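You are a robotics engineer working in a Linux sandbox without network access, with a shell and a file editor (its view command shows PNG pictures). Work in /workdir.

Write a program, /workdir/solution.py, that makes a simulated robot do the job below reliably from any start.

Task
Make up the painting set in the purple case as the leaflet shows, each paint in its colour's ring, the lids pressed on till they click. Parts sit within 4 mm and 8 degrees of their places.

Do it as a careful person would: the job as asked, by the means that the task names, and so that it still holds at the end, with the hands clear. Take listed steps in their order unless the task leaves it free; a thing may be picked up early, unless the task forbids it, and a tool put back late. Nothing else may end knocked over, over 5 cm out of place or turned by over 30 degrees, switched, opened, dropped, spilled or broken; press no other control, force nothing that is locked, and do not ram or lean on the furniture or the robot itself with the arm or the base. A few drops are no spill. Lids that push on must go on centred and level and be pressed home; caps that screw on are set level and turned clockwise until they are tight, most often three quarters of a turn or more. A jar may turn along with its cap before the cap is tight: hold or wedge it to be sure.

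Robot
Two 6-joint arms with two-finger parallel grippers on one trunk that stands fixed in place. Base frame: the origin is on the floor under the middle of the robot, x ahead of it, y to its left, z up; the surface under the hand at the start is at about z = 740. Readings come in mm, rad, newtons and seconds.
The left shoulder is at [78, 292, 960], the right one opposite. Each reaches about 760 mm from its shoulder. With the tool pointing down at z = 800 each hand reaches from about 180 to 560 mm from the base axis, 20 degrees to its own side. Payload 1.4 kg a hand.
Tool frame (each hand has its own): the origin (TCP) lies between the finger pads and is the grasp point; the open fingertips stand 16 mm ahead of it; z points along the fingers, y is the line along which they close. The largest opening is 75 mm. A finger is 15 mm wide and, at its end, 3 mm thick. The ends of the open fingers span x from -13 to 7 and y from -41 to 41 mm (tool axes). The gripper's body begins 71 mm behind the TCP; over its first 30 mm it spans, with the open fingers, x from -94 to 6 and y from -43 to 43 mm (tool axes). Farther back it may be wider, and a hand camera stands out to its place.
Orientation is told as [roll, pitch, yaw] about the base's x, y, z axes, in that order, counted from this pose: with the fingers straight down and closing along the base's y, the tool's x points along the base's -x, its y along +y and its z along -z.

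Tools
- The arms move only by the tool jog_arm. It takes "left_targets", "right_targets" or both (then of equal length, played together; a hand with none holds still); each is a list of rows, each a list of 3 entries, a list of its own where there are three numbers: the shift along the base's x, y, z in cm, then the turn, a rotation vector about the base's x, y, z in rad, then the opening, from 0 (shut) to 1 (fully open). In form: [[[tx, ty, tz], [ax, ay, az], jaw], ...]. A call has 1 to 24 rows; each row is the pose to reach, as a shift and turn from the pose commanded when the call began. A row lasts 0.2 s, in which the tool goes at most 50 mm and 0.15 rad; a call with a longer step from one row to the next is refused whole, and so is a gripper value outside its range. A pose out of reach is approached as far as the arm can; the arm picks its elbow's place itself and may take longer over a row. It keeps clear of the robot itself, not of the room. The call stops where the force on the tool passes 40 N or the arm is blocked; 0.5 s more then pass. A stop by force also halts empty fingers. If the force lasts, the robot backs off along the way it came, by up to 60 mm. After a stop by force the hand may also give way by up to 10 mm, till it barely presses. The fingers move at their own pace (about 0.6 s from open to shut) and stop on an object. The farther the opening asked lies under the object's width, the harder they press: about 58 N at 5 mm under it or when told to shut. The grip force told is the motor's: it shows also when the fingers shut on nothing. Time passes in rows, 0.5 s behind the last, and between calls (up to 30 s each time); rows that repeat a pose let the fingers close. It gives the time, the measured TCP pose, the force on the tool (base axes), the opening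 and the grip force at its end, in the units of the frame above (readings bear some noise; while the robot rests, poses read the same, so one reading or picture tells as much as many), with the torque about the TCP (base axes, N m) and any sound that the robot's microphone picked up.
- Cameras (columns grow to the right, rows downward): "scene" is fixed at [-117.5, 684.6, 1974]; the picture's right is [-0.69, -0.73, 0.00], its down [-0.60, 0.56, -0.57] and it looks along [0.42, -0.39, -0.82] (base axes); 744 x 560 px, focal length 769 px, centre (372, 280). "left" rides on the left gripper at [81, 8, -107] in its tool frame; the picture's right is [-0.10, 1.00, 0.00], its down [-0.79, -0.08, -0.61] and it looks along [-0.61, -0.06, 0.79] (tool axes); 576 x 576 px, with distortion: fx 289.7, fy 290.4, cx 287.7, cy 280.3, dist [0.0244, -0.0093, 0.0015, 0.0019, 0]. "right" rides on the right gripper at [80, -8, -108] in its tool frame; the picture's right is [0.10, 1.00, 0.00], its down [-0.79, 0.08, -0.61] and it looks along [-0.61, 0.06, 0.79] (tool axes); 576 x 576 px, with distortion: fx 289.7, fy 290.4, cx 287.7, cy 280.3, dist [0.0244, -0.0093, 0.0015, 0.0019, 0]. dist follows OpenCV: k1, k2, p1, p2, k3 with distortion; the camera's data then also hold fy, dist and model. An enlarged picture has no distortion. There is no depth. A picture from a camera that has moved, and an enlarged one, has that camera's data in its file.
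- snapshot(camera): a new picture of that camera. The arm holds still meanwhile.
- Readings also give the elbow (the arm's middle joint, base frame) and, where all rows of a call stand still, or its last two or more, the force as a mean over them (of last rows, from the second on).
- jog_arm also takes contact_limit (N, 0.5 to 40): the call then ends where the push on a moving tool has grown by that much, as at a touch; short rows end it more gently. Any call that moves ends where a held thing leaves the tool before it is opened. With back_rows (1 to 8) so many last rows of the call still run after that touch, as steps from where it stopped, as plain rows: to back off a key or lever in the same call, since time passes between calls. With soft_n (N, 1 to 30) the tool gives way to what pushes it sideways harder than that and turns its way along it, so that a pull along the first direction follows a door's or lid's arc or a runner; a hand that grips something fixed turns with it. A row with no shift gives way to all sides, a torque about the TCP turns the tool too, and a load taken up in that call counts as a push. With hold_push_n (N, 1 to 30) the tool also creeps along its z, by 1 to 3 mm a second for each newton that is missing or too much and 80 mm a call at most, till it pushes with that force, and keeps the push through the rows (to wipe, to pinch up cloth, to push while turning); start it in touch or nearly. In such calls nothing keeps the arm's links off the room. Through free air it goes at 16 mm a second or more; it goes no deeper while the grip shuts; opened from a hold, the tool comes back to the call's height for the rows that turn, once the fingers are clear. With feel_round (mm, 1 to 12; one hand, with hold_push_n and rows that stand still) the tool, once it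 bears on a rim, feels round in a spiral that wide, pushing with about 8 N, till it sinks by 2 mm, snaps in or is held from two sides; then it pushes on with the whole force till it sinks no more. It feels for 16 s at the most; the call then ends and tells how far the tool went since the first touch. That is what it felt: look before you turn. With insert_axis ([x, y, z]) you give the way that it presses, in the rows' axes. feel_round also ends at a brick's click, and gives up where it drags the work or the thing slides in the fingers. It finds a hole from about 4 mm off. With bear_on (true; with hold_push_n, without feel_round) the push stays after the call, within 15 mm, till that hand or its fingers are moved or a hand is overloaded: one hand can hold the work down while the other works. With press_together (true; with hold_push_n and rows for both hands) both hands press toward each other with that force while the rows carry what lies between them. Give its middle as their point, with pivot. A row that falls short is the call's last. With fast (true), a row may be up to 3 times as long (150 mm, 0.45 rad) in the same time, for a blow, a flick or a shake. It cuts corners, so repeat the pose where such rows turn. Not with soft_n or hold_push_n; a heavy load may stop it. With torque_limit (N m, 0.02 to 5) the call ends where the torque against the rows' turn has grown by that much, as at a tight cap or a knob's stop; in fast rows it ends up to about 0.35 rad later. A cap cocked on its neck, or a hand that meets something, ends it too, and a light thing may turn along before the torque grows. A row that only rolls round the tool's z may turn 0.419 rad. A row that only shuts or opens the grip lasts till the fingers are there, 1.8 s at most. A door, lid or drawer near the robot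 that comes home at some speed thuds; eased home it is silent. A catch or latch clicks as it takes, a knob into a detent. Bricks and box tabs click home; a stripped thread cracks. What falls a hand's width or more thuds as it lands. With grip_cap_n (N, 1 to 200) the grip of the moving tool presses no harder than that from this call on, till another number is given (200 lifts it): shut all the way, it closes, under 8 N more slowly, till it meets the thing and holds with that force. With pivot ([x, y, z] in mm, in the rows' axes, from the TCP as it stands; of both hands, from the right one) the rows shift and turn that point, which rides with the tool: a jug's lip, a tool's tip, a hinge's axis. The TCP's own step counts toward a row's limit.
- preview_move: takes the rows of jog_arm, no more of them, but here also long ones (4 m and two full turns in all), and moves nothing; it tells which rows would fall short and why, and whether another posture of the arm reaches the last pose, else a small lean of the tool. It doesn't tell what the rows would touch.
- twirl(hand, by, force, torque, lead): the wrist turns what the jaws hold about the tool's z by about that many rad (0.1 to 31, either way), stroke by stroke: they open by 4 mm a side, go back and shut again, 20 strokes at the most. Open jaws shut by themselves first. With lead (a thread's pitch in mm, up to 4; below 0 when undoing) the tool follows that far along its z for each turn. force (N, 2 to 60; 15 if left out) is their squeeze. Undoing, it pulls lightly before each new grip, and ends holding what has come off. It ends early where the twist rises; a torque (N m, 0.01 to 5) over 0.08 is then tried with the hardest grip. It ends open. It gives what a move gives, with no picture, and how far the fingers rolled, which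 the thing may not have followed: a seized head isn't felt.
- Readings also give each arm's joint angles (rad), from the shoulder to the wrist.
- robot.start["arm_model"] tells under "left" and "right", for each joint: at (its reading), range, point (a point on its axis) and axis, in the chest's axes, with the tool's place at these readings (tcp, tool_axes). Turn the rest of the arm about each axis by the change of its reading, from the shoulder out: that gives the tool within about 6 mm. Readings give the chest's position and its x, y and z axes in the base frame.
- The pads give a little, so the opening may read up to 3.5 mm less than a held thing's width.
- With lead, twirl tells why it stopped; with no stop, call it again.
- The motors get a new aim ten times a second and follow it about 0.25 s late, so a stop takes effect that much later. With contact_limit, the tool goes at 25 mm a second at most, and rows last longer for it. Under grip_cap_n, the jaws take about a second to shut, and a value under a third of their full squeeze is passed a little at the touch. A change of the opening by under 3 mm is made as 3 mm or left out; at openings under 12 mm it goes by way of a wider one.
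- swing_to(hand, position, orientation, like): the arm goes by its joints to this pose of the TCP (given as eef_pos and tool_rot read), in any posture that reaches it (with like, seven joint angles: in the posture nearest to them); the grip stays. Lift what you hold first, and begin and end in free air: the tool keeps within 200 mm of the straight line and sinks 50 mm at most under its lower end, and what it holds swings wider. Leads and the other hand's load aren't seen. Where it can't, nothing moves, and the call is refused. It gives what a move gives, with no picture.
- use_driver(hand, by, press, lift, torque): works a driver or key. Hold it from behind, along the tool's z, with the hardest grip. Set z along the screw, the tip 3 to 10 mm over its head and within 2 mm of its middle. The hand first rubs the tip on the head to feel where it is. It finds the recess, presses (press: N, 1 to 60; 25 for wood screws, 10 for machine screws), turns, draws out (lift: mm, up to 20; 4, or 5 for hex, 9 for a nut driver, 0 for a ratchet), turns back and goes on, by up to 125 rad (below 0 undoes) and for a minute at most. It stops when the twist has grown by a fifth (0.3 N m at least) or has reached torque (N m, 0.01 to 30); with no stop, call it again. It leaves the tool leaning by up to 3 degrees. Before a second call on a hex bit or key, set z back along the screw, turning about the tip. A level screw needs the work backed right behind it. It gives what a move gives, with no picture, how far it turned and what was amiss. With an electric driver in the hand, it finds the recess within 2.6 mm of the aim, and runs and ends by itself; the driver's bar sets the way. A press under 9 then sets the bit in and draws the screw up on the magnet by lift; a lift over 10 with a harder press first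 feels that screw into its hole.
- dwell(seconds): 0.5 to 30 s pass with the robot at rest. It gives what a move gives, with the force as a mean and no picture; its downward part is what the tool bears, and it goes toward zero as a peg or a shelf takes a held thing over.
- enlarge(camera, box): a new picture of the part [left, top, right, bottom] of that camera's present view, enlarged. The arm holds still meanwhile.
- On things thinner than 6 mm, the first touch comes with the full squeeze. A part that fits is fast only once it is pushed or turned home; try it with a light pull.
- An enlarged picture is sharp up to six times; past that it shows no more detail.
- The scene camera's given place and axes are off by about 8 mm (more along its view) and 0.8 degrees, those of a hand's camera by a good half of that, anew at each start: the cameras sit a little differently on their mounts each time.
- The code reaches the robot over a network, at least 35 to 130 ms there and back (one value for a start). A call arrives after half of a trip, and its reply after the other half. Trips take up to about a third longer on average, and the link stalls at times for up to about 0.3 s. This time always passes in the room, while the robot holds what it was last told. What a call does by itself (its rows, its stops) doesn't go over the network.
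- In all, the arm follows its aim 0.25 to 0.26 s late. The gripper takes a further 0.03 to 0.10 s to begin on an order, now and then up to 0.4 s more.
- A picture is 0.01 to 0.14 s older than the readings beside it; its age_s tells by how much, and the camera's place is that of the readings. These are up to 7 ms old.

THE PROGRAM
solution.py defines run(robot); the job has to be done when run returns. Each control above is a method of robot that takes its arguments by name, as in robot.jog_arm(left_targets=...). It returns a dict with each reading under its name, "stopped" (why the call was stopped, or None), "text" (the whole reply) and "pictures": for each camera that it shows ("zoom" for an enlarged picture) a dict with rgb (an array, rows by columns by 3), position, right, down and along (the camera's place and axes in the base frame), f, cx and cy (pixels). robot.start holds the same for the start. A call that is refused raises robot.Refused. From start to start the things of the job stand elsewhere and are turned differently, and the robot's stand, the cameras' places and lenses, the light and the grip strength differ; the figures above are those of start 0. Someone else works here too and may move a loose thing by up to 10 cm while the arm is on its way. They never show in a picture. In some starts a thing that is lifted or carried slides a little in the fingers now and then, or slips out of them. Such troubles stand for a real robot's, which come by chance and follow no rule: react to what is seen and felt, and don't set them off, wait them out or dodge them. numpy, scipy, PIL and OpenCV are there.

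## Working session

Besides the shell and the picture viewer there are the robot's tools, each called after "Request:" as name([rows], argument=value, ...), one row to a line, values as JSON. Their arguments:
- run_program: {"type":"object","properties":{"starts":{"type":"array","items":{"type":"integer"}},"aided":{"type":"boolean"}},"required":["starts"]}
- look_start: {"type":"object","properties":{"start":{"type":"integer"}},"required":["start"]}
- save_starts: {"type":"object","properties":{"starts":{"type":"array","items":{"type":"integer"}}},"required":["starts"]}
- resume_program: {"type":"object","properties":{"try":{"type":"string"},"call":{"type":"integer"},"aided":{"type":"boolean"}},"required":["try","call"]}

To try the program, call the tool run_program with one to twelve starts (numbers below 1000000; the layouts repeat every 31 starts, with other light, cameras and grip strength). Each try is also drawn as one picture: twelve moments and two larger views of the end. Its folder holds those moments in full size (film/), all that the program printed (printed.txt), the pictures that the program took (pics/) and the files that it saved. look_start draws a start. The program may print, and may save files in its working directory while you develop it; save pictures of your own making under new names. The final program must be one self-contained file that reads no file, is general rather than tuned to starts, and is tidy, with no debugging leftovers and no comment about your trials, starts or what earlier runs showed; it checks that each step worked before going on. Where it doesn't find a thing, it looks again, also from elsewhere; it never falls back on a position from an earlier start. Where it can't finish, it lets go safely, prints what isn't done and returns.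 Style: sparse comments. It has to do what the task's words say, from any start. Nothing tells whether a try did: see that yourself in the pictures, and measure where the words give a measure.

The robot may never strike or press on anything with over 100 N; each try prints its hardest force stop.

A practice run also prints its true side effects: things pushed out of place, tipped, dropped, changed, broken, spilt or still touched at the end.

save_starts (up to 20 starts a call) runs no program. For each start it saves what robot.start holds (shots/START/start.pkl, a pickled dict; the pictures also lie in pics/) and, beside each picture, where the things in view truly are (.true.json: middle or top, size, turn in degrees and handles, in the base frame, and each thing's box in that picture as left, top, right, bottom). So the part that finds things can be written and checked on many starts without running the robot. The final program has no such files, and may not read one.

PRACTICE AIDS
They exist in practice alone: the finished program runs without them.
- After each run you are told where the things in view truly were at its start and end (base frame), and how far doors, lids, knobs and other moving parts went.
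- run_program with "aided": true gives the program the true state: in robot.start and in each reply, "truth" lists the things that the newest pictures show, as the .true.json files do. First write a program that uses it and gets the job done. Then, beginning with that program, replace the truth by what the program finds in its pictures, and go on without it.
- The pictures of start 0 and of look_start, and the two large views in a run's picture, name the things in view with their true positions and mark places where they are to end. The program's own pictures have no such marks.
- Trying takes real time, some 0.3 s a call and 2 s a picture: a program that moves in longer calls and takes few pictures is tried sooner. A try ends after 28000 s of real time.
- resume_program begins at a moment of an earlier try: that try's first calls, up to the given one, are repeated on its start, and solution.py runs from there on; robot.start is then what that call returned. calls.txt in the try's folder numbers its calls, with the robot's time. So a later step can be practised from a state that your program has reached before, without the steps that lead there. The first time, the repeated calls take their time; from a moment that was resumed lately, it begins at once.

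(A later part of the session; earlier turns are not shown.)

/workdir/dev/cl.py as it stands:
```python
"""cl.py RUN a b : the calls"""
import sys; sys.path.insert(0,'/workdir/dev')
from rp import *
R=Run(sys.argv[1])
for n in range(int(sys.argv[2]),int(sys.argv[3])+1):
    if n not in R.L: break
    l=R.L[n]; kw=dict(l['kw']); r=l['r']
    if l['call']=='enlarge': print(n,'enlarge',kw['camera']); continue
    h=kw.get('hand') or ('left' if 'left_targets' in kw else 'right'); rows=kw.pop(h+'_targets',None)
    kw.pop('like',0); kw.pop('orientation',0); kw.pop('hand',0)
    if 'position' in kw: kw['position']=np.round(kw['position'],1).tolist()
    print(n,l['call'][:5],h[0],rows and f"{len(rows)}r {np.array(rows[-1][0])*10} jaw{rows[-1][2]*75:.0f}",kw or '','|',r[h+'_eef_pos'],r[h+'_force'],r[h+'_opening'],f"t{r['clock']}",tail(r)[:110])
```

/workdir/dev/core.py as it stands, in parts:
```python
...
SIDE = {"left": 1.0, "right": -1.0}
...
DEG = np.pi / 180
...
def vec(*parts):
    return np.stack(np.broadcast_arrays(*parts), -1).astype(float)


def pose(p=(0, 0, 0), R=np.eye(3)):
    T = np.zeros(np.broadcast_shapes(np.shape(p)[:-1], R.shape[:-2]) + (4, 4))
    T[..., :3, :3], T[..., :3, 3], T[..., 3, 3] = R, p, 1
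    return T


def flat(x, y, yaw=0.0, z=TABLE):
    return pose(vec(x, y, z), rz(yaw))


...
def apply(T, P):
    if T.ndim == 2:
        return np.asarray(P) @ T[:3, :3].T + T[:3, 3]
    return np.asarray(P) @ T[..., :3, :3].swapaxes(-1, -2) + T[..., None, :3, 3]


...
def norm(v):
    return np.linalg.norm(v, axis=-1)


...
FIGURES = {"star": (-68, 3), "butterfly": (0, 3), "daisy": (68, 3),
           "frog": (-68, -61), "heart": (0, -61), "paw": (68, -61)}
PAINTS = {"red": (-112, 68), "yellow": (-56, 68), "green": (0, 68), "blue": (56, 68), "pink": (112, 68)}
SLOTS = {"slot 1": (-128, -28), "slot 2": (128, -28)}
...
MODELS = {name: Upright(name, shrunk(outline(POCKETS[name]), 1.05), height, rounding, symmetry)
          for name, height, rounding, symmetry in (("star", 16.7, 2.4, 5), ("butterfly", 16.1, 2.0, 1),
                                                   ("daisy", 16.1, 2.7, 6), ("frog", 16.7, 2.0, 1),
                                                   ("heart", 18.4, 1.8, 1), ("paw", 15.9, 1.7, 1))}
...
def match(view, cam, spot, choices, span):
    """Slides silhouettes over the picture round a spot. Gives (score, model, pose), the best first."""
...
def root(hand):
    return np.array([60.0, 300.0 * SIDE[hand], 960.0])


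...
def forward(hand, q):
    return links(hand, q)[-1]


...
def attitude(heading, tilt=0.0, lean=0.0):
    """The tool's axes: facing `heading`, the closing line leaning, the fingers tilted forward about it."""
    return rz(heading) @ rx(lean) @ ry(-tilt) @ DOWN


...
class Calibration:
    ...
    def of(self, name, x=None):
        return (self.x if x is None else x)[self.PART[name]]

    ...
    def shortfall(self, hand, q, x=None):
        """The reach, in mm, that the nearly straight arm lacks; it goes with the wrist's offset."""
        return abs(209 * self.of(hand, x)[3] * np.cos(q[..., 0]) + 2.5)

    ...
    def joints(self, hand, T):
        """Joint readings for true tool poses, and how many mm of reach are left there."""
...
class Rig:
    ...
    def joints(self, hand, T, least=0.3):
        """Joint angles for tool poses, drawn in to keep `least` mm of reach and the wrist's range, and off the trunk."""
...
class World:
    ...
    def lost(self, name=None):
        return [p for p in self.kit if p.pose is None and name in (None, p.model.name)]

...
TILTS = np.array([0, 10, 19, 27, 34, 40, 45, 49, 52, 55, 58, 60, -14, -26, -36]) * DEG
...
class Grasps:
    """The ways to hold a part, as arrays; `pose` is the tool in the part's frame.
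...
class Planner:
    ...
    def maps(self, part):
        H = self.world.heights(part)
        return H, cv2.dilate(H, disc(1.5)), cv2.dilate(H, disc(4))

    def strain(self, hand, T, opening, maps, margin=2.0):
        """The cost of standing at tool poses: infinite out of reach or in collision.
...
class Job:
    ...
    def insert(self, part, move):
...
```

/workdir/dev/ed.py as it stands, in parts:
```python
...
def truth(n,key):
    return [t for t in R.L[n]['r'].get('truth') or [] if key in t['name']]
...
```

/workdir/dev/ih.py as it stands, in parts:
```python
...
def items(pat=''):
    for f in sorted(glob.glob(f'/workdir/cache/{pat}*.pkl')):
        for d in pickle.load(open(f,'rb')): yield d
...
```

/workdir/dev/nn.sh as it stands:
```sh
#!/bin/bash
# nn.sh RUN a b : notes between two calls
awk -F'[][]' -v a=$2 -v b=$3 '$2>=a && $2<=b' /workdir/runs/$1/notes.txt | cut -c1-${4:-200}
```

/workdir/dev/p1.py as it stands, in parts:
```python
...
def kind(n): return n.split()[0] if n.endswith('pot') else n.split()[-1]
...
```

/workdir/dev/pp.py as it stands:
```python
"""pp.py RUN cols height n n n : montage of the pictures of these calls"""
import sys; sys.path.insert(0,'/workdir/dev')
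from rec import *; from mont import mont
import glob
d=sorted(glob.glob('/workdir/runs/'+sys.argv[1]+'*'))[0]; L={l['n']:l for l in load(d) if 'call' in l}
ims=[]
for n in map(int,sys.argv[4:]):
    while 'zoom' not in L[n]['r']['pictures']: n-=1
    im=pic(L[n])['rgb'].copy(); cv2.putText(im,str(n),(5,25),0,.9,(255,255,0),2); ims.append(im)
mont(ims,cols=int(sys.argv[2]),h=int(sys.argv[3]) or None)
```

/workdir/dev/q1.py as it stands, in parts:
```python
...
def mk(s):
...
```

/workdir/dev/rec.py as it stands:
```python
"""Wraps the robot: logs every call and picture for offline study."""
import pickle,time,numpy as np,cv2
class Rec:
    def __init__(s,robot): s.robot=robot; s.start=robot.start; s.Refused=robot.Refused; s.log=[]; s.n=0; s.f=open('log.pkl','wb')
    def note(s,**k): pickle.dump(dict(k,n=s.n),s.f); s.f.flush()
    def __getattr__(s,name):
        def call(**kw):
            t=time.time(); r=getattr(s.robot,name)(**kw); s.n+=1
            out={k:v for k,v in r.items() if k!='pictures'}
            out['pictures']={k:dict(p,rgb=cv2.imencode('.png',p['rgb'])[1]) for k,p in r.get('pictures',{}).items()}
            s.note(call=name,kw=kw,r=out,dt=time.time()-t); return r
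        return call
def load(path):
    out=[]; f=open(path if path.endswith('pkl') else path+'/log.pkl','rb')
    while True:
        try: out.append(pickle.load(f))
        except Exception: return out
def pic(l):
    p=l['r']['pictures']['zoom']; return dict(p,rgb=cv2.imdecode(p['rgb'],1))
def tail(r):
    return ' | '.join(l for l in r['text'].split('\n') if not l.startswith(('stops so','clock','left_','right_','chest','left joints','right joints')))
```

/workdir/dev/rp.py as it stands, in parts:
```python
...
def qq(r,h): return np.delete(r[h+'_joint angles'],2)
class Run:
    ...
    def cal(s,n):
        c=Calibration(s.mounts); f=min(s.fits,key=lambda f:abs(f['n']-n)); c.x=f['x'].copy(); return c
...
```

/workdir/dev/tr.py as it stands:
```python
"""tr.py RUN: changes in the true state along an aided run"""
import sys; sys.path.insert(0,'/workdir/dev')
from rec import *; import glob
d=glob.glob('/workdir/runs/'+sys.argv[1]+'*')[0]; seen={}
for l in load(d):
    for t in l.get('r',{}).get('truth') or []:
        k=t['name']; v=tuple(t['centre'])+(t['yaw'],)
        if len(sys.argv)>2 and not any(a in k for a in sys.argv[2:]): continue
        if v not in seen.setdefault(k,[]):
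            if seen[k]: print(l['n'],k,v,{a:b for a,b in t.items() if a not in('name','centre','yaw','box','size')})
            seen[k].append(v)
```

```bash
cd /workdir && cat > dev/st.py <<'E'
"""st.py RUNPREFIX : strokes per insertion"""
import sys,re,glob,collections
out=collections.defaultdict(list)
for d in sorted(glob.glob('/workdir/runs/'+sys.argv[1]+'*')):
    seq=[]
    for l in open(d+'/notes.txt'):
        m=re.match(r'\[(\d+)\] EDGE (\w+).* end \[(.*?)\]',l)
        if m:
            k=m[2] if m[2] not in('red','yellow','green','blue','pink') else 'pot'
            seq.append((k,float(m[3].split()[2])))
    s=collections.defaultdict(str)
    for k,z in seq: s[k]+='+' if z<-6 else 'o' if z<-3.2 else '.'
    print(d.split('/')[-1].ljust(13),' '.join(f'{k[:4]}:{v}' for k,v in sorted(s.items())))
E
python3 dev/st.py 022; dev/nn.sh 022_start10 84 175 170 | grep -E "star|drag|frog|gripped|around|hand" | head -60; python3 dev/tr.py 022_start10 star frog
```

```text
022_start1    brus:.o.+ butt:o dais:+ frog:+ hear:o lid:+++..+ paw:o pot:+++++ star:+
022_start10   brus:++ butt:o dais:o frog:..+ hear:+ lid:.+.+.+.+ paw:+ pot:++o++ star:..+
022_start12   brus:o++ butt:+ dais:o frog:+ hear:+ lid:+++++ paw:o pot:+++++ star:o
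022_start2    brus:o+ butt:..+ dais:+ frog:+ hear:+ lid:++++.+ paw:+ pot:+++++ star:.........+
022_start3    brus:o+ butt:+ dais:o frog:+ hear:+ lid:+++++ paw:+ pot:+++++ star:+
022_start4    brus:o+ butt:+ dais:+ frog:o hear:+ lid:..++++ paw:o pot:+++++ star:o
022_start8    brus:o+ butt:+ dais:+ frog:o hear:......+ lid:+..++..+......+ paw:o pot:++++.+ star:o
022_start9    brus:oo butt:.+ dais:+ frog:.o hear:+ lid:+++++ paw:. pot:+++++ star:o
[87] in hand [-0.   0.   0.1] [0.1 0.6 0.1] 0.83 0.69 1
[91] PLAN star [610.2 556.3] left 40.00 star 2.71
[94] SETBACK star it is not where it was
[98] PLAN star [666.1 583.4] left 45.00 None 4.22
[100] lying star [1.2 0.6 0.8] 740.63 0.92 0.93 0.93
[101] lying star [-0.2  0.5 -0.5] 740.18 0.93 0.93 0.93
[101] PLAN star [667.1 584.5] left 45.00 None 4.51
[102] drag touch [-0.8  0.2  0.3]
[103] drag end [-53.8 -26.1 -17.3] [-45.3 -21.2   0. ]
[104] PLAN star [613.3 558.4] left 40.00 star 3.32
[106] lying star [21.8 17.4  2. ] 742.17 0.95 0.96 1.00
[107] lying star [-0.  -0.2 -0.6] 741.56 0.97 0.96 1.00
[107] PLAN star [635.1 575.6] left 49.00 star 6.71
[109] lying star [ 0.4  0.8 -0.2] 741.41 0.93 0.94 1.00
[110] lying star [ 0.1 -0.7 -0.2] 741.21 0.94 0.94 1.00
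[110] PLAN star [635.5 575.7] left 49.00 star 6.75
[112] confirm star [ 0.3  0.2 -1.2] [-0.4  0.1 -0.6] 0.70 0.60 1.00
[112] around [ 0.2  0.1 -2.1] -0.09 [-0.1 -0.1 -0.4] miss [-0.  -0.2 -0.9] [0.5 0.2 0.8]
[114] confirm star [ 0.3  0.7 -0.3] [-1.3  0.6 -0.4] 0.67 0.58 1.00
[114] around [0.1 0.8 0.8] 0.53 [ 0.1 -0.2 -0.5] miss [-0.2  0.1  1.1] [0.5 0.1 0.1]
[115] gripped 40.20 41.37 23.30
[116] in hand [-0.2 -0.3 -0.3] [-1.4  0.6  0.9] 0.78 0.48 0
[119] in hand [-0.5  0.6 -0.2] [-0.5  0.9  1.2] 0.52 0.58 0
[121] EDGE star off [ 1.6 -4.7  2.4] [ 0.1 -1.1 -1. ] miss [ 0.8 -0.1  1.3] u [-0.5  0.9] end [ 3.2 -2.7  0.1] [-1.  -0.5 -0.1]
[123] in hand [ 0.5 -1.   0.1] [0.  0.1 0.5] 0.62 0.56 0
[125] EDGE star off [-0.1 -0.6  2.6] [-0.6 -0.5  0. ] miss [ 0.7 -0.6  1.7] u [-0.5  0.9] end [ 1.1 -2.9 -0.3] [-1.2 -0.3 -0.2]
[127] in hand [0.1 0.2 0.1] [-0.5 -0.5  0.8] 0.53 0.56 0
[129] SETBACK star stopped in row 10 (left hand):
[133] in hand [ 8.8  7.5 -3.3] [-8.2  8.  -0.6] 0.49 0.51 7
[142] PLAN star [628.9 573.8] left 45.00 star 7.08
[144] SETBACK star it is not where it was
[151] around [ 0.1  0.4 -1.3] 0.35 [ 0.1 -0.2  0.5] miss [-0.3  0.1 -1.1] [ 0.9 -0.4  1.2]
[152] gripped 53.20 54.60 22.70
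[153] in hand [-0.5  0.3  0.2] [-0.2 -0.6  0.3] 0.98 0.80 0
[155] in hand [-0.   0.1  0. ] [ 0.3 -0.1  0.2] 0.93 0.88 2
[164] around [ 0.5  0.3 -0.2] 0.56 [ 0.  -0.4  0.1] miss [0.1 0.3 0.5] [ 0.4 -0.   1.3]
[165] gripped 52.80 54.02 23.10
[166] in hand [-0.  -0.   0.4] [-1.  -0.5  0.3] 0.78 0.60 4
[168] in hand [-0.3  0.2  0.2] [ 0.1  0.2 -0.1] 0.85 0.79 0
[172] PLAN frog [343.9 115.4] left 0.00 None 10.29
[174] SETBACK frog it is not where it was
60 chunky plaster star (662.0, 589.0, 749.0, -81.0) {'tilt': 0, 'foot_top_z': [740.0, 758.0]}
102 chunky plaster star (663.0, 589.0, 749.0, -81.0) {'tilt': 0, 'foot_top_z': [740.0, 758.0]}
103 chunky plaster star (633.0, 582.0, 749.0, -69.0) {'tilt': 0, 'foot_top_z': [740.0, 758.0]}
115 chunky plaster star (633.0, 582.0, 749.0, -68.0) {'tilt': 0, 'foot_top_z': [740.0, 758.0]}
117 chunky plaster star (630.0, 184.0, 791.0, -150.0) {'tilt': 8, 'foot_top_z': [779.0, 804.0]}
118 chunky plaster star (626.0, 111.0, 775.0, -167.0) {'tilt': 9, 'foot_top_z': [762.0, 788.0]}
121 chunky plaster star (630.0, 104.0, 765.0, -168.0) {'tilt': 3, 'foot_top_z': [755.0, 776.0]}
122 chunky plaster star (628.0, 108.0, 775.0, -168.0) {'tilt': 9, 'foot_top_z': [762.0, 788.0]}
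125 chunky plaster star (628.0, 106.0, 765.0, -168.0) {'tilt': 3, 'foot_top_z': [755.0, 776.0]}
126 chunky plaster star (627.0, 108.0, 774.0, -168.0) {'tilt': 9, 'foot_top_z': [761.0, 787.0]}
129 chunky plaster star (632.0, 99.0, 765.0, -151.0) {'tilt': 2, 'foot_top_z': [755.0, 775.0]}
130 chunky plaster star (630.0, 99.0, 797.0, -151.0) {'tilt': 2, 'foot_top_z': [788.0, 807.0]}
131 chunky plaster star (629.0, 99.0, 798.0, -151.0) {'tilt': 2, 'foot_top_z': [788.0, 807.0]}
132 chunky plaster star (639.0, 586.0, 765.0, -48.0) {'tilt': 7, 'foot_top_z': [754.0, 777.0]}
134 chunky plaster star (630.0, 577.0, 760.0, -48.0) {'tilt': 5, 'foot_top_z': [750.0, 771.0]}
135 chunky plaster star (628.0, 579.0, 749.0, -49.0) {'tilt': 0, 'foot_top_z': [740.0, 758.0]}
143 chunky plaster star (687.0, 567.0, 749.0, -39.0) {'tilt': 0, 'foot_top_z': [740.0, 758.0]}
187 chunky plaster frog (621.0, 173.0, 775.0, -174.0) {'tilt': 7, 'foot_top_z': [762.0, 788.0]}
190 chunky plaster frog (626.0, 170.0, 765.0, -175.0) {'tilt': 1, 'foot_top_z': [756.0, 774.0]}
191 chunky plaster frog (621.0, 173.0, 774.0, -174.0) {'tilt': 7, 'foot_top_z': [761.0, 787.0]}
193 chunky plaster frog (620.0, 173.0, 774.0, -174.0) {'tilt': 7, 'foot_top_z': [761.0, 787.0]}
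194 chunky plaster frog (625.0, 169.0, 765.0, -175.0) {'tilt': 0, 'foot_top_z': [756.0, 774.0]}
195 chunky plaster frog (621.0, 173.0, 775.0, -175.0) {'tilt': 7, 'foot_top_z': [762.0, 788.0]}
198 chunky plaster frog (618.0, 173.0, 758.0, -175.0) {'tilt': 1, 'foot_top_z': [749.0, 768.0]}
199 chunky plaster frog (619.0, 173.0, 757.0, -175.0) {'tilt': 0, 'foot_top_z': [748.0, 766.0]}
207 chunky plaster star (688.0, 567.0, 749.0, -39.0) {'tilt': 0, 'foot_top_z': [740.0, 758.0]}
208 chunky plaster star (643.0, 513.0, 749.0, -50.0) {'tilt': 180, 'foot_top_z': [740.0, 758.0]}
218 chunky plaster star (643.0, 512.0, 749.0, -50.0) {'tilt': 180, 'foot_top_z': [740.0, 758.0]}
220 chunky plaster star (623.0, 113.0, 773.0, -67.0) {'tilt': 173, 'foot_top_z': [761.0, 785.0]}
223 chunky plaster star (623.0, 109.0, 757.0, -66.0) {'tilt': 180, 'foot_top_z': [748.0, 766.0]}
223 chunky plaster frog (618.0, 173.0, 757.0, -175.0) {'tilt': 0, 'foot_top_z': [748.0, 766.0]}
302 chunky plaster star (622.0, 109.0, 757.0, -67.0) {'tilt': 180, 'foot_top_z': [748.0, 766.0]}
317 chunky plaster star (622.0, 109.0, 757.0, -66.0) {'tilt': 180, 'foot_top_z': [748.0, 766.0]}
```

```bash
cd /workdir && grep -H "drag" runs/022*/notes.txt; dev/nn.sh 022_start10 50 64 170;  dev/nn.sh 022_start10 200 224 170; python3 dev/cl.py 022_start10 206 209 | cut -c1-170; python3 dev/pp.py 022_start10 4 330 58 101 106 206 212 215 220 225
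```

```text
runs/022_start10/notes.txt:[59] drag touch [ 0.2 -0.3 -0.5]
runs/022_start10/notes.txt:[60] drag end [-74.  -38.3 -17.8] [-67.8 -32.    0. ]
runs/022_start10/notes.txt:[102] drag touch [-0.8  0.2  0.3]
runs/022_start10/notes.txt:[103] drag end [-53.8 -26.1 -17.3] [-45.3 -21.2   0. ]
runs/022_start10/notes.txt:[207] drag touch [-0.4 -0.5 -0.3]
runs/022_start10/notes.txt:[208] drag end [-76.4 -33.5 -17.4] [-69.3 -28.7   0. ]
[52] scan left lost ['lid']
[52] seek lid []
[54] scan left lost []
[54] PLAN star [681.4 594.9] left 52.00 None 5.71
[57] lying star [ 2.8 -0.1 -0.2] 739.75 0.91 0.92 1.00
[58] lying star [-0.  -0.1  0.1] 739.90 0.93 0.93 1.00
[58] PLAN star [684.2 594.6] left 52.00 None 6.13
[59] drag touch [ 0.2 -0.3 -0.5]
[60] drag end [-74.  -38.3 -17.8] [-67.8 -32.    0. ]
[61] PLAN daisy [505.3 624.1] left 27.00 daisy 0.47
[63] lying daisy [ 0.9 -1.3  2.4] 740.25 0.94 0.94 1.00
[64] lying daisy [0. 0. 0.] 740.26 0.94 0.95 1.00
[64] PLAN daisy [506.2 622.7] left 27.00 daisy 0.47
[200] case left 208 0.72 0.43
[200] seated frog [ 0.8 -0.5  0.3] [ 1.2 -0.1 -0.1] 0.87 1.00
[202] scan left lost []
[202] PLAN star [688.9 563.7] left 52.00 None 4.98
[205] lying star [ 2.3 -1.8  0.6] 742.14 0.97 0.97 0.93
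[206] lying star [ 0.1 -0.1 -0.2] 741.90 0.97 0.97 0.94
[206] PLAN star [691.3 561.8] left 52.00 None 5.14
[207] drag touch [-0.4 -0.5 -0.3]
[208] drag end [-76.4 -33.5 -17.4] [-69.3 -28.7   0. ]
[209] PLAN star [614.9 528.3] left 40.00 star 5.60
[211] lying star [ 34.5 -17.6   1.4] 743.29 0.94 0.94 1.00
[212] lying star [-1.  -0.2  0.3] 743.63 0.93 0.94 1.00
[212] PLAN star [648.4 510.5] left 45.00 star 6.81
[214] lying star [ 2.   0.2 -0.6] 743.07 0.95 0.95 1.00
[215] lying star [-0.7 -0.2  0.3] 743.38 0.97 0.97 1.00
[215] PLAN star [649.7 510.5] left 45.00 star 7.04
[217] confirm star [-0.9  0.7 -1.1] [-0.1 -0.4  0.4] 0.82 0.73 1.00
[217] around [-0.1  1.   0.4] 1.03 [ 0.  -0.3  0.4] miss [0.7 0.3 1.5] [ 0.3 -0.4  0.2]
[218] gripped 41.20 42.14 22.40
[219] in hand [1.  0.5 0.2] [ 0.1 -0.9 -0.3] 0.86 0.72 2
[219] sides [4.7 2. ]
[221] in hand [-0.3 -0.2  0.3] [ 0.8  1.1 -1.2] 0.75 0.74 1
[222] case left 89 0.63 1.09
[223] EDGE star off [ 0.5 -2.1  2.7] [-0.8 -1.4  1. ] miss [ 1.6 -0.8  2. ] u [-1.   0.1] end [ 1.6  0.5 -6.3] [ 0.3 -0.2  0.1]
206 enlarge left
207 jog_a l 13r [  2.4  -2.1 -45. ] jaw0  | [687.0, 552.0, 746.8] [-2.9, -1.6, 1.1] 0.0 t425.0 
208 jog_a l 13r [-92.7 -37.6 -26.2] jaw0  | [608.1, 518.2, 730.3] [3.4, 1.2, 0.0] 0.0 t428.2 
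209 jog_a l 6r [14.7  5.7 55.9] jaw0  | [610.2, 518.4, 767.3] [2.3, 0.9, -0.6] 0.0 t430.0 
```

View /tmp/m.png

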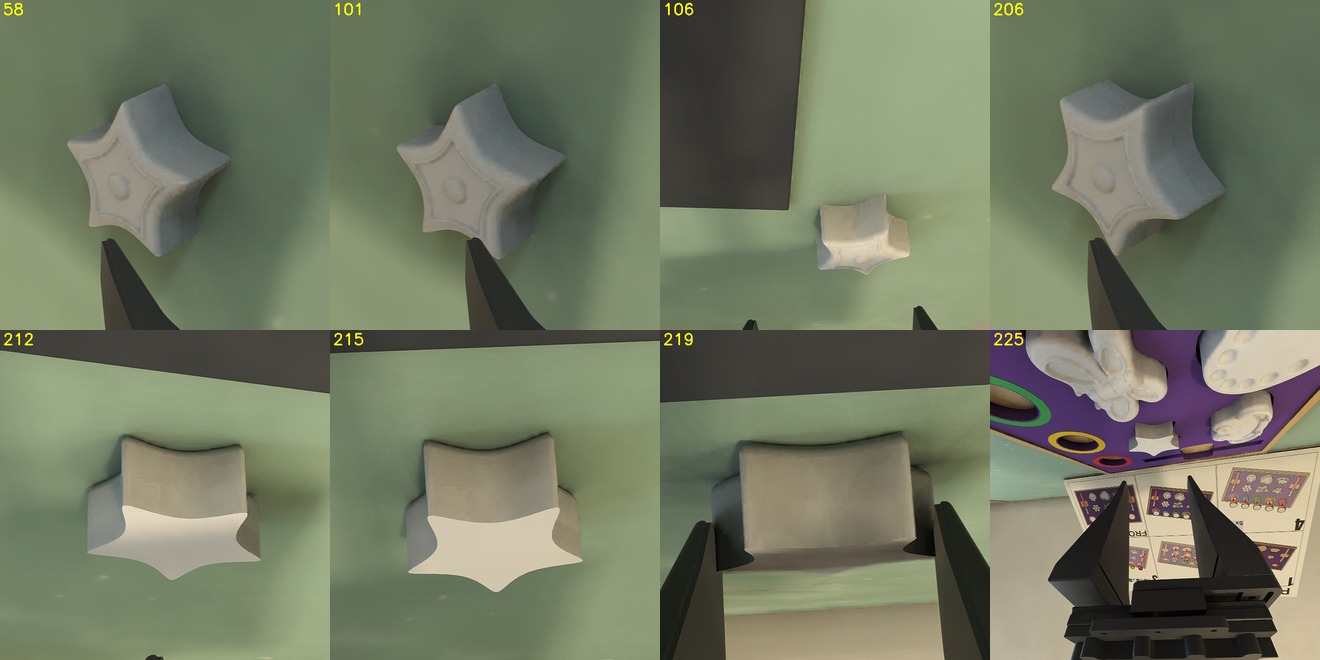

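```bash
cd /workdir && ls -t dev | head -70 | tr '\n' ' '; ls runs | tr '\n' ' '; cat > dev/bx.py <<'E'
import sys,re; sys.path.insert(0,'/workdir/dev')
from rp import *
for d in sorted(glob.glob('/workdir/runs/02[0-9]*')+glob.glob('/workdir/runs/01[6-9]*')):
    try: R=Run(d.split('/')[-1])
    except Exception as e: continue
    if not R.fits or len(R.fits[-1].get('x',[]))!=43: continue
    c=R.cal(10**6); s=d.split('/')[-1]
    for h in SIDE:
        x=c.of(h); qs=np.array([qq(l['r'],h) for l in R.L.values() if h+'_joint angles' in l['r']])
        e=max(norm(forward(h,qq(l['r'],h))[:3,3]-l['r'][h+'_eef_pos']) for l in R.L.values() if h+'_joint angles' in l['r'])
        # reach at tilt 58
        rr=np.arange(650,780.); T=pose(vec(root(h)[0]+rr,root(h)[1],775),attitude(0,58*DEG)); sp=c.joints(h,T)[1]
        print(s.ljust(12),h[0],'dq',x[:6]/DEG,'base',x[6:9],'short %.1f'%c.shortfall(h,np.zeros(6)),'min elbow %.2f'%qs[:,2].min(),'fk err %.1f'%e,'reach',rr[sp>0.5].max())
E
python3 dev/bx.py
```

```text
st.py oor.py nn.sh ff.py pp.py rp.py lw.py core.py ih.py gs.py ih3.py ih2.py ds.py pk.py ed.py q1.py head.py src_018 e7.py e6.py e5.py z3.py d1.py src_old z2.py z1.py k3.py k2.py e4.py k1.py l7.py cl.py l6.py l5.py l4.py e3.py l3.py __pycache__ e2.py rec.py p5.py p4.py tm.py l2.py tr.py e1.py build.py tail.py l1.py p3.py p2.py p1.py fing.pkl f1.py c7.py c6.py c5.py plot.py c3.py c4.py c2.py cal.pkl c1.py mkshapes.py g1.py pockets.pkl m5.py m4.py m3.py m2.py 003_start0 004_start6 005_start6 006_start6 007_start1 007_start11 007_start22 007_start29 008_start12 008_start21 008_start25 008_start6 009_start6 010_start12 010_start6 011_start21 011_start26 011_start30 011_start6 012_start21 012_start6 013_start6 014_start6 015_start11 015_start12 015_start22 015_start6 016_start12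 016_start22 016_start6 017_start21 017_start4 018_start12 018_start22 018_start6 019_start22 019_start6 020_start12 020_start22 020_start6 021_start1 021_start2 021_start6 021_start9 022_start1 022_start10 022_start12 022_start2 022_start3 022_start4 022_start8 022_start9 018_start12  l dq [-0.2  0.5 -0.1  0.5 -0.8  1.8] base [-4.2  7.8 -1.5] short 4.2 min elbow 0.67 fk err 0.8 reach 708.0
018_start12  r dq [ 0.8  0.6 -0.1  4.7  1.  -3.8] base [15.4  6.6 -5.3] short 19.6 min elbow 0.47 fk err 1.0 reach 712.0
018_start22  l dq [ 0.3  0.8 -0.4 -4.1  2.1 -0.4] base [-14.3  -5.9   1. ] short 12.6 min elbow 0.61 fk err 1.2 reach 689.0
018_start22  r dq [-0.2  0.9  0.2  4.7 -0.7 -0.1] base [25.  -5.5 -3.1] short 19.8 min elbow 0.85 fk err 0.9 reach 722.0
018_start6   l dq [ 0.1  0.6  0.5  3.6 -0.3  0.3] base [19.9 -1.7 -1.4] short 15.7 min elbow 0.46 fk err 1.1 reach 720.0
018_start6   r dq [-0.8  0.7 -0.1 -3.  -2.8 -0.3] base [-12.1  -7.    0.5] short 8.5 min elbow 0.71 fk err 0.7 reach 696.0
020_start12  l dq [-0.2  0.6 -0.2  0.5 -0.8  1.8] base [-5.9  8.6 -2. ] short 4.4 min elbow 0.35 fk err 1.2 reach 706.0
020_start12  r dq [ 1.1  0.1  0.6  4.3  1.  -3.5] base [16.7  6.6 -4.9] short 18.0 min elbow 0.51 fk err 0.9 reach 715.0
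020_start22  l dq [ 0.5  0.7 -0.5 -4.1  2.1 -0.4] base [-12.4  -4.7   1.7] short 12.5 min elbow 0.34 fk err 1.1 reach 691.0
020_start22  r dq [-0.1  0.6  0.2  4.7 -0.5 -0.1] base [25.9 -6.5 -4.1] short 19.8 min elbow 0.48 fk err 1.1 reach 722.0
020_start6   l dq [ 0.2  0.5  0.4  3.6 -0.3  0.4] base [19.6 -1.1 -1.7] short 15.6 min elbow 0.41 fk err 1.0 reach 720.0
020_start6   r dq [-0.9  0.7 -0.2 -3.  -2.8 -0.3] base [-13.   -7.1   0.5] short 8.4 min elbow 0.33 fk err 1.2 reach 695.0
021_start1   l dq [-0.5  0.3 -0.   2.4  0.3 -1.6] base [ 5.5  2.5 -2.2] short 11.4 min elbow 0.51 fk err 1.3 reach 710.0
021_start1   r dq [ 0.3  0.6  0.   0.7 -0.8  0.4] base [ 2.7  2.4 -2.8] short 5.1 min elbow 0.73 fk err 0.9 reach 714.0
021_start2   l dq [-0.1  1.   0.4 -1.6 -0.4 -0.9] base [-3.2  9.7  0. ] short 3.4 min elbow 0.68 fk err 1.6 reach 710.0
021_start2   r dq [-0.6  1.2  0.2  0.3 -2.8  2. ] base [ 4.   4.1 -0.5] short 3.7 min elbow 0.39 fk err 1.0 reach 717.0
021_start6   l dq [-0.1  0.7  0.4  3.7 -0.2  0.1] base [19.9 -2.3 -2.1] short 15.9 min elbow 0.79 fk err 1.2 reach 720.0
021_start6   r dq [-0.8  0.8 -0.1 -3.1 -2.9 -0.3] base [-11.2  -6.9   1.1] short 8.9 min elbow 0.72 fk err 0.9 reach 696.0
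021_start9   l dq [-0.7  0.5  0.4  0.1 -1.3  1.8] base [1.6 7.4 1.3] short 2.7 min elbow 0.38 fk err 1.1 reach 715.0
021_start9   r dq [-0.7  1.  -0.4  0.4 -1.9  0.3] base [-2.2  4.5 -2.7] short 3.9 min elbow 0.65 fk err 1.5 reach 710.0
022_start1   l dq [-0.3  0.4  0.   2.5  0.2 -1.7] base [ 5.7  2.  -1.9] short 11.6 min elbow 0.71 fk err 1.0 reach 711.0
022_start1   r dq [ 0.1  0.6  0.   0.8 -0.8  0.4] base [ 0.4  3.4 -3. ] short 5.3 min elbow 0.69 fk err 1.3 reach 712.0
022_start10  l dq [-0.5  0.2  0.6 -6.5  0.   1.4] base [-20.9  -6.9   1.8] short 21.2 min elbow 0.72 fk err 1.0 reach 674.0
022_start10  r dq [ 0.1  0.5  0.3  1.2 -0.9 -3.8] base [11.9 -4.2 -1.2] short 6.8 min elbow 0.44 fk err 1.1 reach 721.0
022_start12  l dq [-0.5  0.5  0.2  0.2 -0.7  1.6] base [-5.6  6.5 -0.6] short 3.1 min elbow 0.73 fk err 1.0 reach 708.0
022_start12  r dq [ 0.7  0.4  0.7  3.9  1.  -3.7] base [15.6  7.8 -3.1] short 16.6 min elbow 0.84 fk err 1.2 reach 715.0
022_start2   l dq [-0.1  0.9  0.3 -1.6 -0.4 -1. ] base [-2.9  9.4 -0. ] short 3.5 min elbow 0.60 fk err 1.0 reach 710.0
022_start2   r dq [-0.7  1.5  0.3  0.3 -2.9  2. ] base [ 4.5  3.9 -0.2] short 3.6 min elbow 0.01 fk err 1.2 reach 717.0
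022_start3   l dq [0.3 1.  0.2 3.  1.2 1.5] base [13.3 -7.4 -2.4] short 13.5 min elbow 0.65 fk err 1.0 reach 716.0
022_start3   r dq [ 0.1  1.   0.  -1.7  0.7 -1. ] base [-8.6 -7.3  1.4] short 3.6 min elbow 0.67 fk err 1.3 reach 704.0
022_start4   l dq [ 0.7  1.1  0.2 -0.2  0.   3.2] base [-6.   5.7  1.2] short 1.7 min elbow 0.53 fk err 1.1 reach 708.0
022_start4   r dq [-0.1  1.1 -0.2  0.8  2.1  0.2] base [-12.2   3.4  -0.9] short 5.5 min elbow 0.46 fk err 1.1 reach 699.0
022_start8   l dq [ 0.5  0.4 -0.1  0.1  2.   1.5] base [ 1.2 -0.3 -1.5] short 2.8 min elbow 0.36 fk err 1.3 reach 715.0
022_start8   r dq [-0.   1.  -0.5 -0.9 -0.2 -2.2] base [-3.6  1.8 -2.3] short 0.8 min elbow 0.35 fk err 1.4 reach 711.0
022_start9   l dq [-0.6  0.7  0.2  0.1 -1.3  1.7] base [1.6 7.8 1.1] short 2.8 min elbow 0.56 fk err 1.0 reach 715.0
022_start9   r dq [-0.4  1.  -0.1 -0.  -2.   0.7] base [ 0.1  2.  -0.9] short 2.4 min elbow 0.29 fk err 1.2 reach 714.0
```

```bash
cd /workdir && cat dev/q1.py; cat src/35_gripper.py; cat dev/common.py | head -40
```

```text
import sys,time; sys.path.insert(0,'dev')
from p1 import *; from common import *
def mk(s):
    st=start(s); rd=lambda h:pose(st[h+'_eef_pos'],Rotation.from_euler('xyz',st[h+'_tool_rot']).as_matrix()@DOWN)
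    cal=Calibration({h:inv(rd(h))@given_pose(st['pictures'][h]) for h in SIDE}); TR=truth(s); t=TR[0]; cal.x[40:]=*t['centre'][:2],t['yaw']*DEG
    W=World(cal); v=View(st['pictures']['scene'],'scene'); case=cal.case()
    eye=align_case_roughly(v,inv(case)@v.given,stiffness(15,1.5)); eye=align_case(v,eye,stiffness(10,1),reaches=(4,3,2))[0]
    W.chart(v,case@eye); W.find_leaflet()
    x0=min(t['centre'][0] for t in TR)-45; W.green[:]=(W.grid[...,0]>x0)&(abs(W.grid[...,1]-60)<640); W.dark[:]=0; W.mat[:]=0; cal.x[[6,23]]=float(__import__('os').environ.get('BX',0)); cal.x[[3,20]]=cal.x[6]/240
    for t in TR[1:]:
        m=MODELS[kind(t['name'])]; yaw=t['yaw']*DEG
        if m.name=='brush': yaw=np.pi+wrap(yaw-np.pi,np.pi)
        p=W.lost(m.name)[0]; p.pose=flat(*t['centre'][:2],yaw,t['foot_top_z'][0])
        if m.name=='brush': W.rests.append(p.pose)
    return W
if __name__=='__main__':
  G={}
  for s in map(int,sys.argv[1:]):
    W=mk(s); P=Planner(W); P.grasps=G; t0=time.time(); out=[]; hand=None
    far=lambda p:-min(norm(p.xy-root(h)[:2]) for h in SIDE)
    for names in (list(FIGURES),['brush'],list(PAINTS),['lid']):
        for p in sorted([p for n in names for p in W.loose(n)],key=far):
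            name=p.model.name; txt=name[:4]+':'
            for k in range(4):
                places=[q for q in (SLOTS if name=='brush' else PAINTS if name=='lid' else [name]) if not any(o.place==q and o.model is p.model for o in W.parts)]
                m=P.plan(p,places,hand)
                if m is None: txt+='FAIL'; break
                hand=m.hand; txt+=f"{hand[0]}{np.arccos(-m.grasp[2,2])/DEG:.0f}"+(f"({m.cost:.0f})" if k==0 else '')
                if m.place: p.place=m.place; break
                p.pose=m.goal if m.pull is None else pose(m.pull)@p.pose; txt+='D' if m.pull is not None else 'n' if not m.firm else 't'
            if len(txt)>13 or 'FAIL' in txt: out.append(txt)
    print(s,'L' if W.leaflet is not None else '-',round(time.time()-t0),' '.join(out),flush=True)


# A finger's corners in the tool frame, with y counted outward from its pad.
FINGER_BACK = np.array([[5.7, 2.7, 16.0], [5.7, 7.0, -10.5], [5.7, 24.3, -51.5]])
FINGER_PAD = np.array([[5.3, 0.2, 16.5], [-6.5, 0.1, 16.2], [-18.5, 0.1, 2.5], [-46, 1.9, -27.5]])


def on_finger(P, side, opening):
    return (np.asarray(P, float) + [0, opening / 2, 0]) * [1, side, 1]


def along_line(corners, step):
    s = np.r_[0, np.cumsum(norm(np.diff(corners, axis=0)))]
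    t = np.linspace(0, s[-1], int(s[-1] / step) + 2)
    return vec(*[np.interp(t, s, c) for c in corners.T])


def hide_gripper(view, mount, margin):
    view.hidden[:] = 0
    grow = margin * view.f / 130
    tip = np.r_[FINGER_BACK[:2], FINGER_PAD[:3]]
    base = np.r_[FINGER_BACK[1:], FINGER_PAD[2:], [[5.7, 28, -64], [-70, 2, -58], [5.7, 0, -64]]]
    for side in (-1, 1):
        for P in (tip, base):
            view.hide(view.project(mount, on_finger(P, side, view.opening)), grow)
    view.hide(view.project(mount, [[x, y, z] for y in (-66, 66) for x, z in ((6, -53), (10, -125))]), grow)


def align_fingers(view, mount, reaches):
    """Fits the camera's pose in the tool frame to the fingers' outlines; gives it and its information matrix."""
    parts = []
    for side in (-1, 1):
        for line, inward in ((FINGER_BACK, (0, -1, 0)), (FINGER_PAD, (0, 1, 0)),
                             (np.array([[5.5, 0.9, 16.4], [5.5, 1.9, 16.4]]), (0, 0, -1))):
            P = on_finger(along_line(line, 1.5 if len(line) > 2 else 0.2), side, view.opening)
            P = P[1:-1][(P[1:-1, 2] > -40) & (P[1:-1, 0] > -36)]
            parts.append((P, unit(np.gradient(P, axis=0)), np.tile(np.multiply(inward, [1, side, 1]), (len(P), 1))))
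    P, along, inward = [np.concatenate(p) for p in zip(*parts)]
    first, H = mount, None
    for reach in reaches:
        u, n = view.normals(mount, P, along, inward)
        offset, strength, _, behind = scan(view, u, n, reach, lambda c: -np.minimum(c.max(2), 4.7))
        ok = (strength > 0.2) & (abs(chroma(behind)).max(1) < 0.2)
        if ok.sum() < 40:
            return first, None
        g = view.slopes(mount, P[ok], n[ok])
        x, H, r = robust_step(-np.c_[g, np.cross(P[ok] - mount[:3, 3], g)], offset[ok], stiffness(4, 0.4),
                              between(mount, first), max(0.5, reach / 5))
        mount = nudged(mount, x)
    return mount, H / 6 if (abs(r) < 1).sum() > 0.45 * len(P) else None


def hide_arm(view, cam, frames):
    ball = np.r_[np.eye(3), -np.eye(3), unit(np.indices((2, 2, 2)).reshape(3, -1).T - 0.5)]
    joints = list(frames[:5, :3, 3]) + list(apply(frames[5], [[-44, 0, -70], [0, 0, -20]]))
    for A, B in zip(joints, joints[1:]):
        P = np.r_[A + 55 * ball, B + 55 * ball]
        if ((P - cam[:3, 3]) @ cam[:3, 2]).min() > 30:
            view.hide(view.project(cam, P))


def hand_points(mount):
    """Points on the hand's outside, and for each the way it goes along y as the fingers open."""
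    finger = [along_line(line, step) for line, step in (
        (np.r_[FINGER_BACK, [[5.7, 28, -64]]], 6), (np.array([[5.7, 0, 16.3], [5.7, 0, -40]]), 8),
        (np.array([[5.7, 2.7, 16.3], [-7, 2.7, 16.3], [-19, 5, 2.5], [-72, 20, -56]]), 6),
        (np.array([[5.7, 0, 16.3], [-7, 0, 16.3], [-19, 0, 2.5], [-72, 2, -56]]), 8))]
    finger = np.concatenate(finger)
    body = [along_line(np.array([[x, -45, z], [x, 45, z]]), 15) for x, z in ((7, -56), (7, -100), (-94, -71))]
    body.append(np.array([[-85, y, z] for y in (-35, 35) for z in (-120, -180, -240)]))
    camera = [apply(mount, along_line(np.array([[-14, -10, z], [14, -10, z]]), 7)) for z in (1, -10, -22)]
    camera.append(apply(mount, [[x, 12, z] for x in (-14, 14) for z in (1, -22)]))
    fixed = np.concatenate(body + camera)
    return (np.r_[finger, finger * [1, -1, 1], fixed],
            np.r_[np.ones(len(finger)), -np.ones(len(finger)), np.zeros(len(fixed))])
import json,pickle,numpy as np
def truth(s):
    T={}
    for c in ['scene','left','right']:
        for t in json.load(open(f'/workdir/shots/{s}/pics/000_{c}.true.json'))['things']:
            T[(t['name'],tuple(t['centre']))]=t
    return list(T.values())
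def start(s): return pickle.load(open(f'/workdir/shots/{s}/start.pkl','rb'))
```

```bash
cd /workdir && cat > dev/far.py <<'E'
import sys; sys.path.insert(0,'dev')
from p1 import *; from common import *
for s in range(31):
    TR=truth(s); o=[]
    for t in TR[1:]:
        k=kind(t['name']); p=np.array(t['centre'][:2]); d=min(norm(p-root(h)[:2]) for h in SIDE)
        if d>(675 if k in PAINTS else 640): o.append(f"{k}({p[0]:.0f},{p[1]:.0f}):{d:.0f}")
    c=TR[0]; C=flat(*c['centre'][:2],c['yaw']*DEG)
    far=max(min(norm(apply(C,[*v,0])[:2]-root(h)[:2]) for h in SIDE) for v in {**FIGURES,**PAINTS,**SLOTS}.values())
    print(s,len(TR),f'case far {far:.0f}',' '.join(o))
E
python3 dev/far.py
cat > dev/lim.py <<'E'
import sys; sys.path.insert(0,'dev')
from q1 import *
W=mk(6); P=Planner(W); W.leaflet=None
for p in W.kit: p.pose=None
W.cal.x[40:]=400,400,0
for d4 in (0,-3,-6):
    W.cal.x[20]=d4*DEG; W.cal.x[23]=4.2*d4; out=[]
    for name in ('red','lid','star','heart','frog','butterfly','daisy','paw'):
        m=MODELS[name]; g=P.grasps.setdefault(name,Grasps(m)); part=W.lost(name)[0]; best=[]
        for yaw in (0,.5,1,1.5,2):
            for r in range(760,600,-3):
                part.pose=flat(60+r,-300,yaw)
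                if r==760: maps=P.maps(part)
                c=P.strain('right',part.pose@g.pose,g.opening,maps)
                if np.isfinite(c).any(): best.append((r,round(TILTS[g.tilt[c.argmin()]]/DEG))); break
            if not m.symmetry: break
        part.pose=None; out.append(f'{name}:{min(best)}..{max(best)[0]}')
    print(d4,' '.join(out))
E
python3 dev/lim.py
```

```text
0 16 case far 597 star(751,430):703 frog(669,529):651 heart(681,101):652 blue(711,18):709
1 16 case far 643 heart(704,420):655
2 16 case far 579 butterfly(660,30):658
3 16 case far 551 
4 16 case far 607 butterfly(729,412):678 red(718,120):682 green(707,-78):684 lid(708,-255):650
5 16 case far 594 star(697,148):655 butterfly(720,-3):724 daisy(724,348):666 red(796,-340):737 lid(709,-257):650
6 16 case far 511 
7 16 case far 653 red(780,-381):725
8 16 case far 630 lid(757,-354):699
9 16 case far 569 
10 16 case far 664 star(680,600):689
11 16 case far 570 
12 16 case far 467 
13 16 case far 572 red(767,-170):719
14 16 case far 583 
15 16 case far 552 lid(657,-33):654
16 16 case far 587 butterfly(672,-58):658 paw(761,247):703
17 16 case far 610 star(730,502):700 butterfly(712,282):652 heart(705,376):649 pink(758,-147):715
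18 16 case far 551 daisy(699,378):644
19 16 case far 576 
20 16 case far 527 
21 16 case far 576 
22 16 case far 539 
23 16 case far 597 daisy(701,117):667 heart(700,195):649 blue(701,-18):700
24 16 case far 516 
25 16 case far 486 
26 16 case far 470 
27 16 case far 590 heart(732,289):672
28 16 case far 461 
29 16 case far 508 
30 16 case far 466 
0 red:(736, 60)..736 lid:(703, 52)..703 star:(709, 55)..715 heart:(709, 55)..709 frog:(709, 55)..712 butterfly:(709, 55)..715 daisy:(712, 55)..712 paw:(712, 55)..712
-3 red:(718, 60)..718 lid:(685, 52)..685 star:(688, 55)..694 heart:(691, 55)..691 frog:(691, 55)..694 butterfly:(688, 55)..697 daisy:(691, 55)..691 paw:(691, 55)..694
-6 red:(694, 60)..694 lid:(661, 52)..661 star:(664, 55)..673 heart:(667, 55)..667 frog:(667, 55)..670 butterfly:(667, 55)..673 daisy:(667, 55)..670 paw:(670, 55)..670
```

```bash
cd /workdir && dev/nn.sh 022_start4 46 82 170; python3 dev/tr.py 022_start4 butterfly; python3 dev/pp.py 022_start4 4 330 52 54 56 62 64 66 74 77
```

```text
[48] scan left lost ['yellow']
[48] seated yellow [0. 0. 0.] [0. 0. 0.] 0.00 0.00
[48] seek yellow []
[51] scan left lost []
[51] PLAN butterfly [725.2 406.8] left 49.00 butterfly 8.43
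[53] lying butterfly [-1.   1.1  0.5] 740.51 0.86 0.85 1.00
[54] lying butterfly [ 0.4  0.2 -0.1] 740.42 0.86 0.86 1.00
[54] PLAN butterfly [724.6 408.1] left 49.00 butterfly 8.06
[56] confirm butterfly [0.7 1.  0.4] [ 0.8 -1.9 -0.1] 0.69 0.46 1.00
[56] around [0.5 1.8 1.4] 1.30 [ 0.1 -0.6 -0. ] miss [-0.2  0.8  1. ] [ 1.1 -0.1  2.2]
[57] gripped 35.70 41.32 23.60
[57] SETBACK butterfly the fingers missed it
[61] scan left lost []
[61] PLAN butterfly [735.6 411.9] left 49.00 butterfly 11.08
[63] lying butterfly [-2.  -2.9  0.6] 740.31 0.86 0.86 1.00
[64] lying butterfly [ 0.2  0.  -0.1] 740.17 0.88 0.88 1.00
[64] PLAN butterfly [733.9 409. ] left 49.00 butterfly 10.78
[66] confirm butterfly [ 0.4 -0.1 -0.5] [0.1 0.2 0.1] 0.63 0.51 1.00
[66] around [ 1.4  0.2 -0.8] -0.06 [-0.1 -0.5  0.2] miss [ 0.9  0.3 -0.4] [0.7 0.4 2. ]
[67] gripped 36.00 41.32 22.90
[67] SETBACK butterfly the fingers missed it
[71] scan left lost []
[71] PLAN butterfly [735.3 412.1] left 49.00 butterfly 15.83
[73] lying butterfly [ 1.6 -2.4 -0.7] 740.56 0.88 0.88 1.00
[74] lying butterfly [ 0.2  0.  -0.2] 740.35 0.88 0.88 1.00
[74] PLAN butterfly [737.1 409.8] left 49.00 butterfly 16.00
[76] confirm butterfly [ 0.8 -0.1 -0.6] [0.  0.2 0.2] 0.63 0.49 1.00
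[76] around [ 0.5  0.8 -0.1] 0.80 [ 0.2 -0.1  0.2] miss [-0.4  1.   0.6] [-0.4 -0.5  0.1]
[77] gripped 39.50 41.32 21.40
[78] in hand [-1.  -0.1  0.7] [-0.1  0.1 -1.8] 0.71 0.51 2
[78] sides [-0.5  inf]
[81] in hand [-0.1 -0.  -0.2] [ 0.3  0.  -0.5] 0.77 0.69 0
[82] case left 345 0.77 0.60
57 chunky plaster butterfly (737.0, 413.0, 749.0, 23.0) {'tilt': 0, 'foot_top_z': [740.0, 759.0]}
67 chunky plaster butterfly (740.0, 415.0, 749.0, 15.0) {'tilt': 0, 'foot_top_z': [740.0, 759.0]}
77 chunky plaster butterfly (741.0, 414.0, 749.0, 13.0) {'tilt': 0, 'foot_top_z': [740.0, 759.0]}
79 chunky plaster butterfly (535.0, 78.0, 778.0, -92.0) {'tilt': 8, 'foot_top_z': [765.0, 791.0]}
80 chunky plaster butterfly (534.0, 79.0, 774.0, -92.0) {'tilt': 8, 'foot_top_z': [761.0, 788.0]}
82 chunky plaster butterfly (533.0, 79.0, 774.0, -92.0) {'tilt': 8, 'foot_top_z': [761.0, 788.0]}
83 chunky plaster butterfly (533.0, 75.0, 759.0, -92.0) {'tilt': 0, 'foot_top_z': [749.0, 768.0]}
84 chunky plaster butterfly (533.0, 75.0, 757.0, -92.0) {'tilt': 0, 'foot_top_z': [748.0, 767.0]}
230 chunky plaster butterfly (533.0, 74.0, 757.0, -92.0) {'tilt': 0, 'foot_top_z': [748.0, 767.0]}
243 chunky plaster butterfly (532.0, 74.0, 757.0, -92.0) {'tilt': 0, 'foot_top_z': [748.0, 767.0]}
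```

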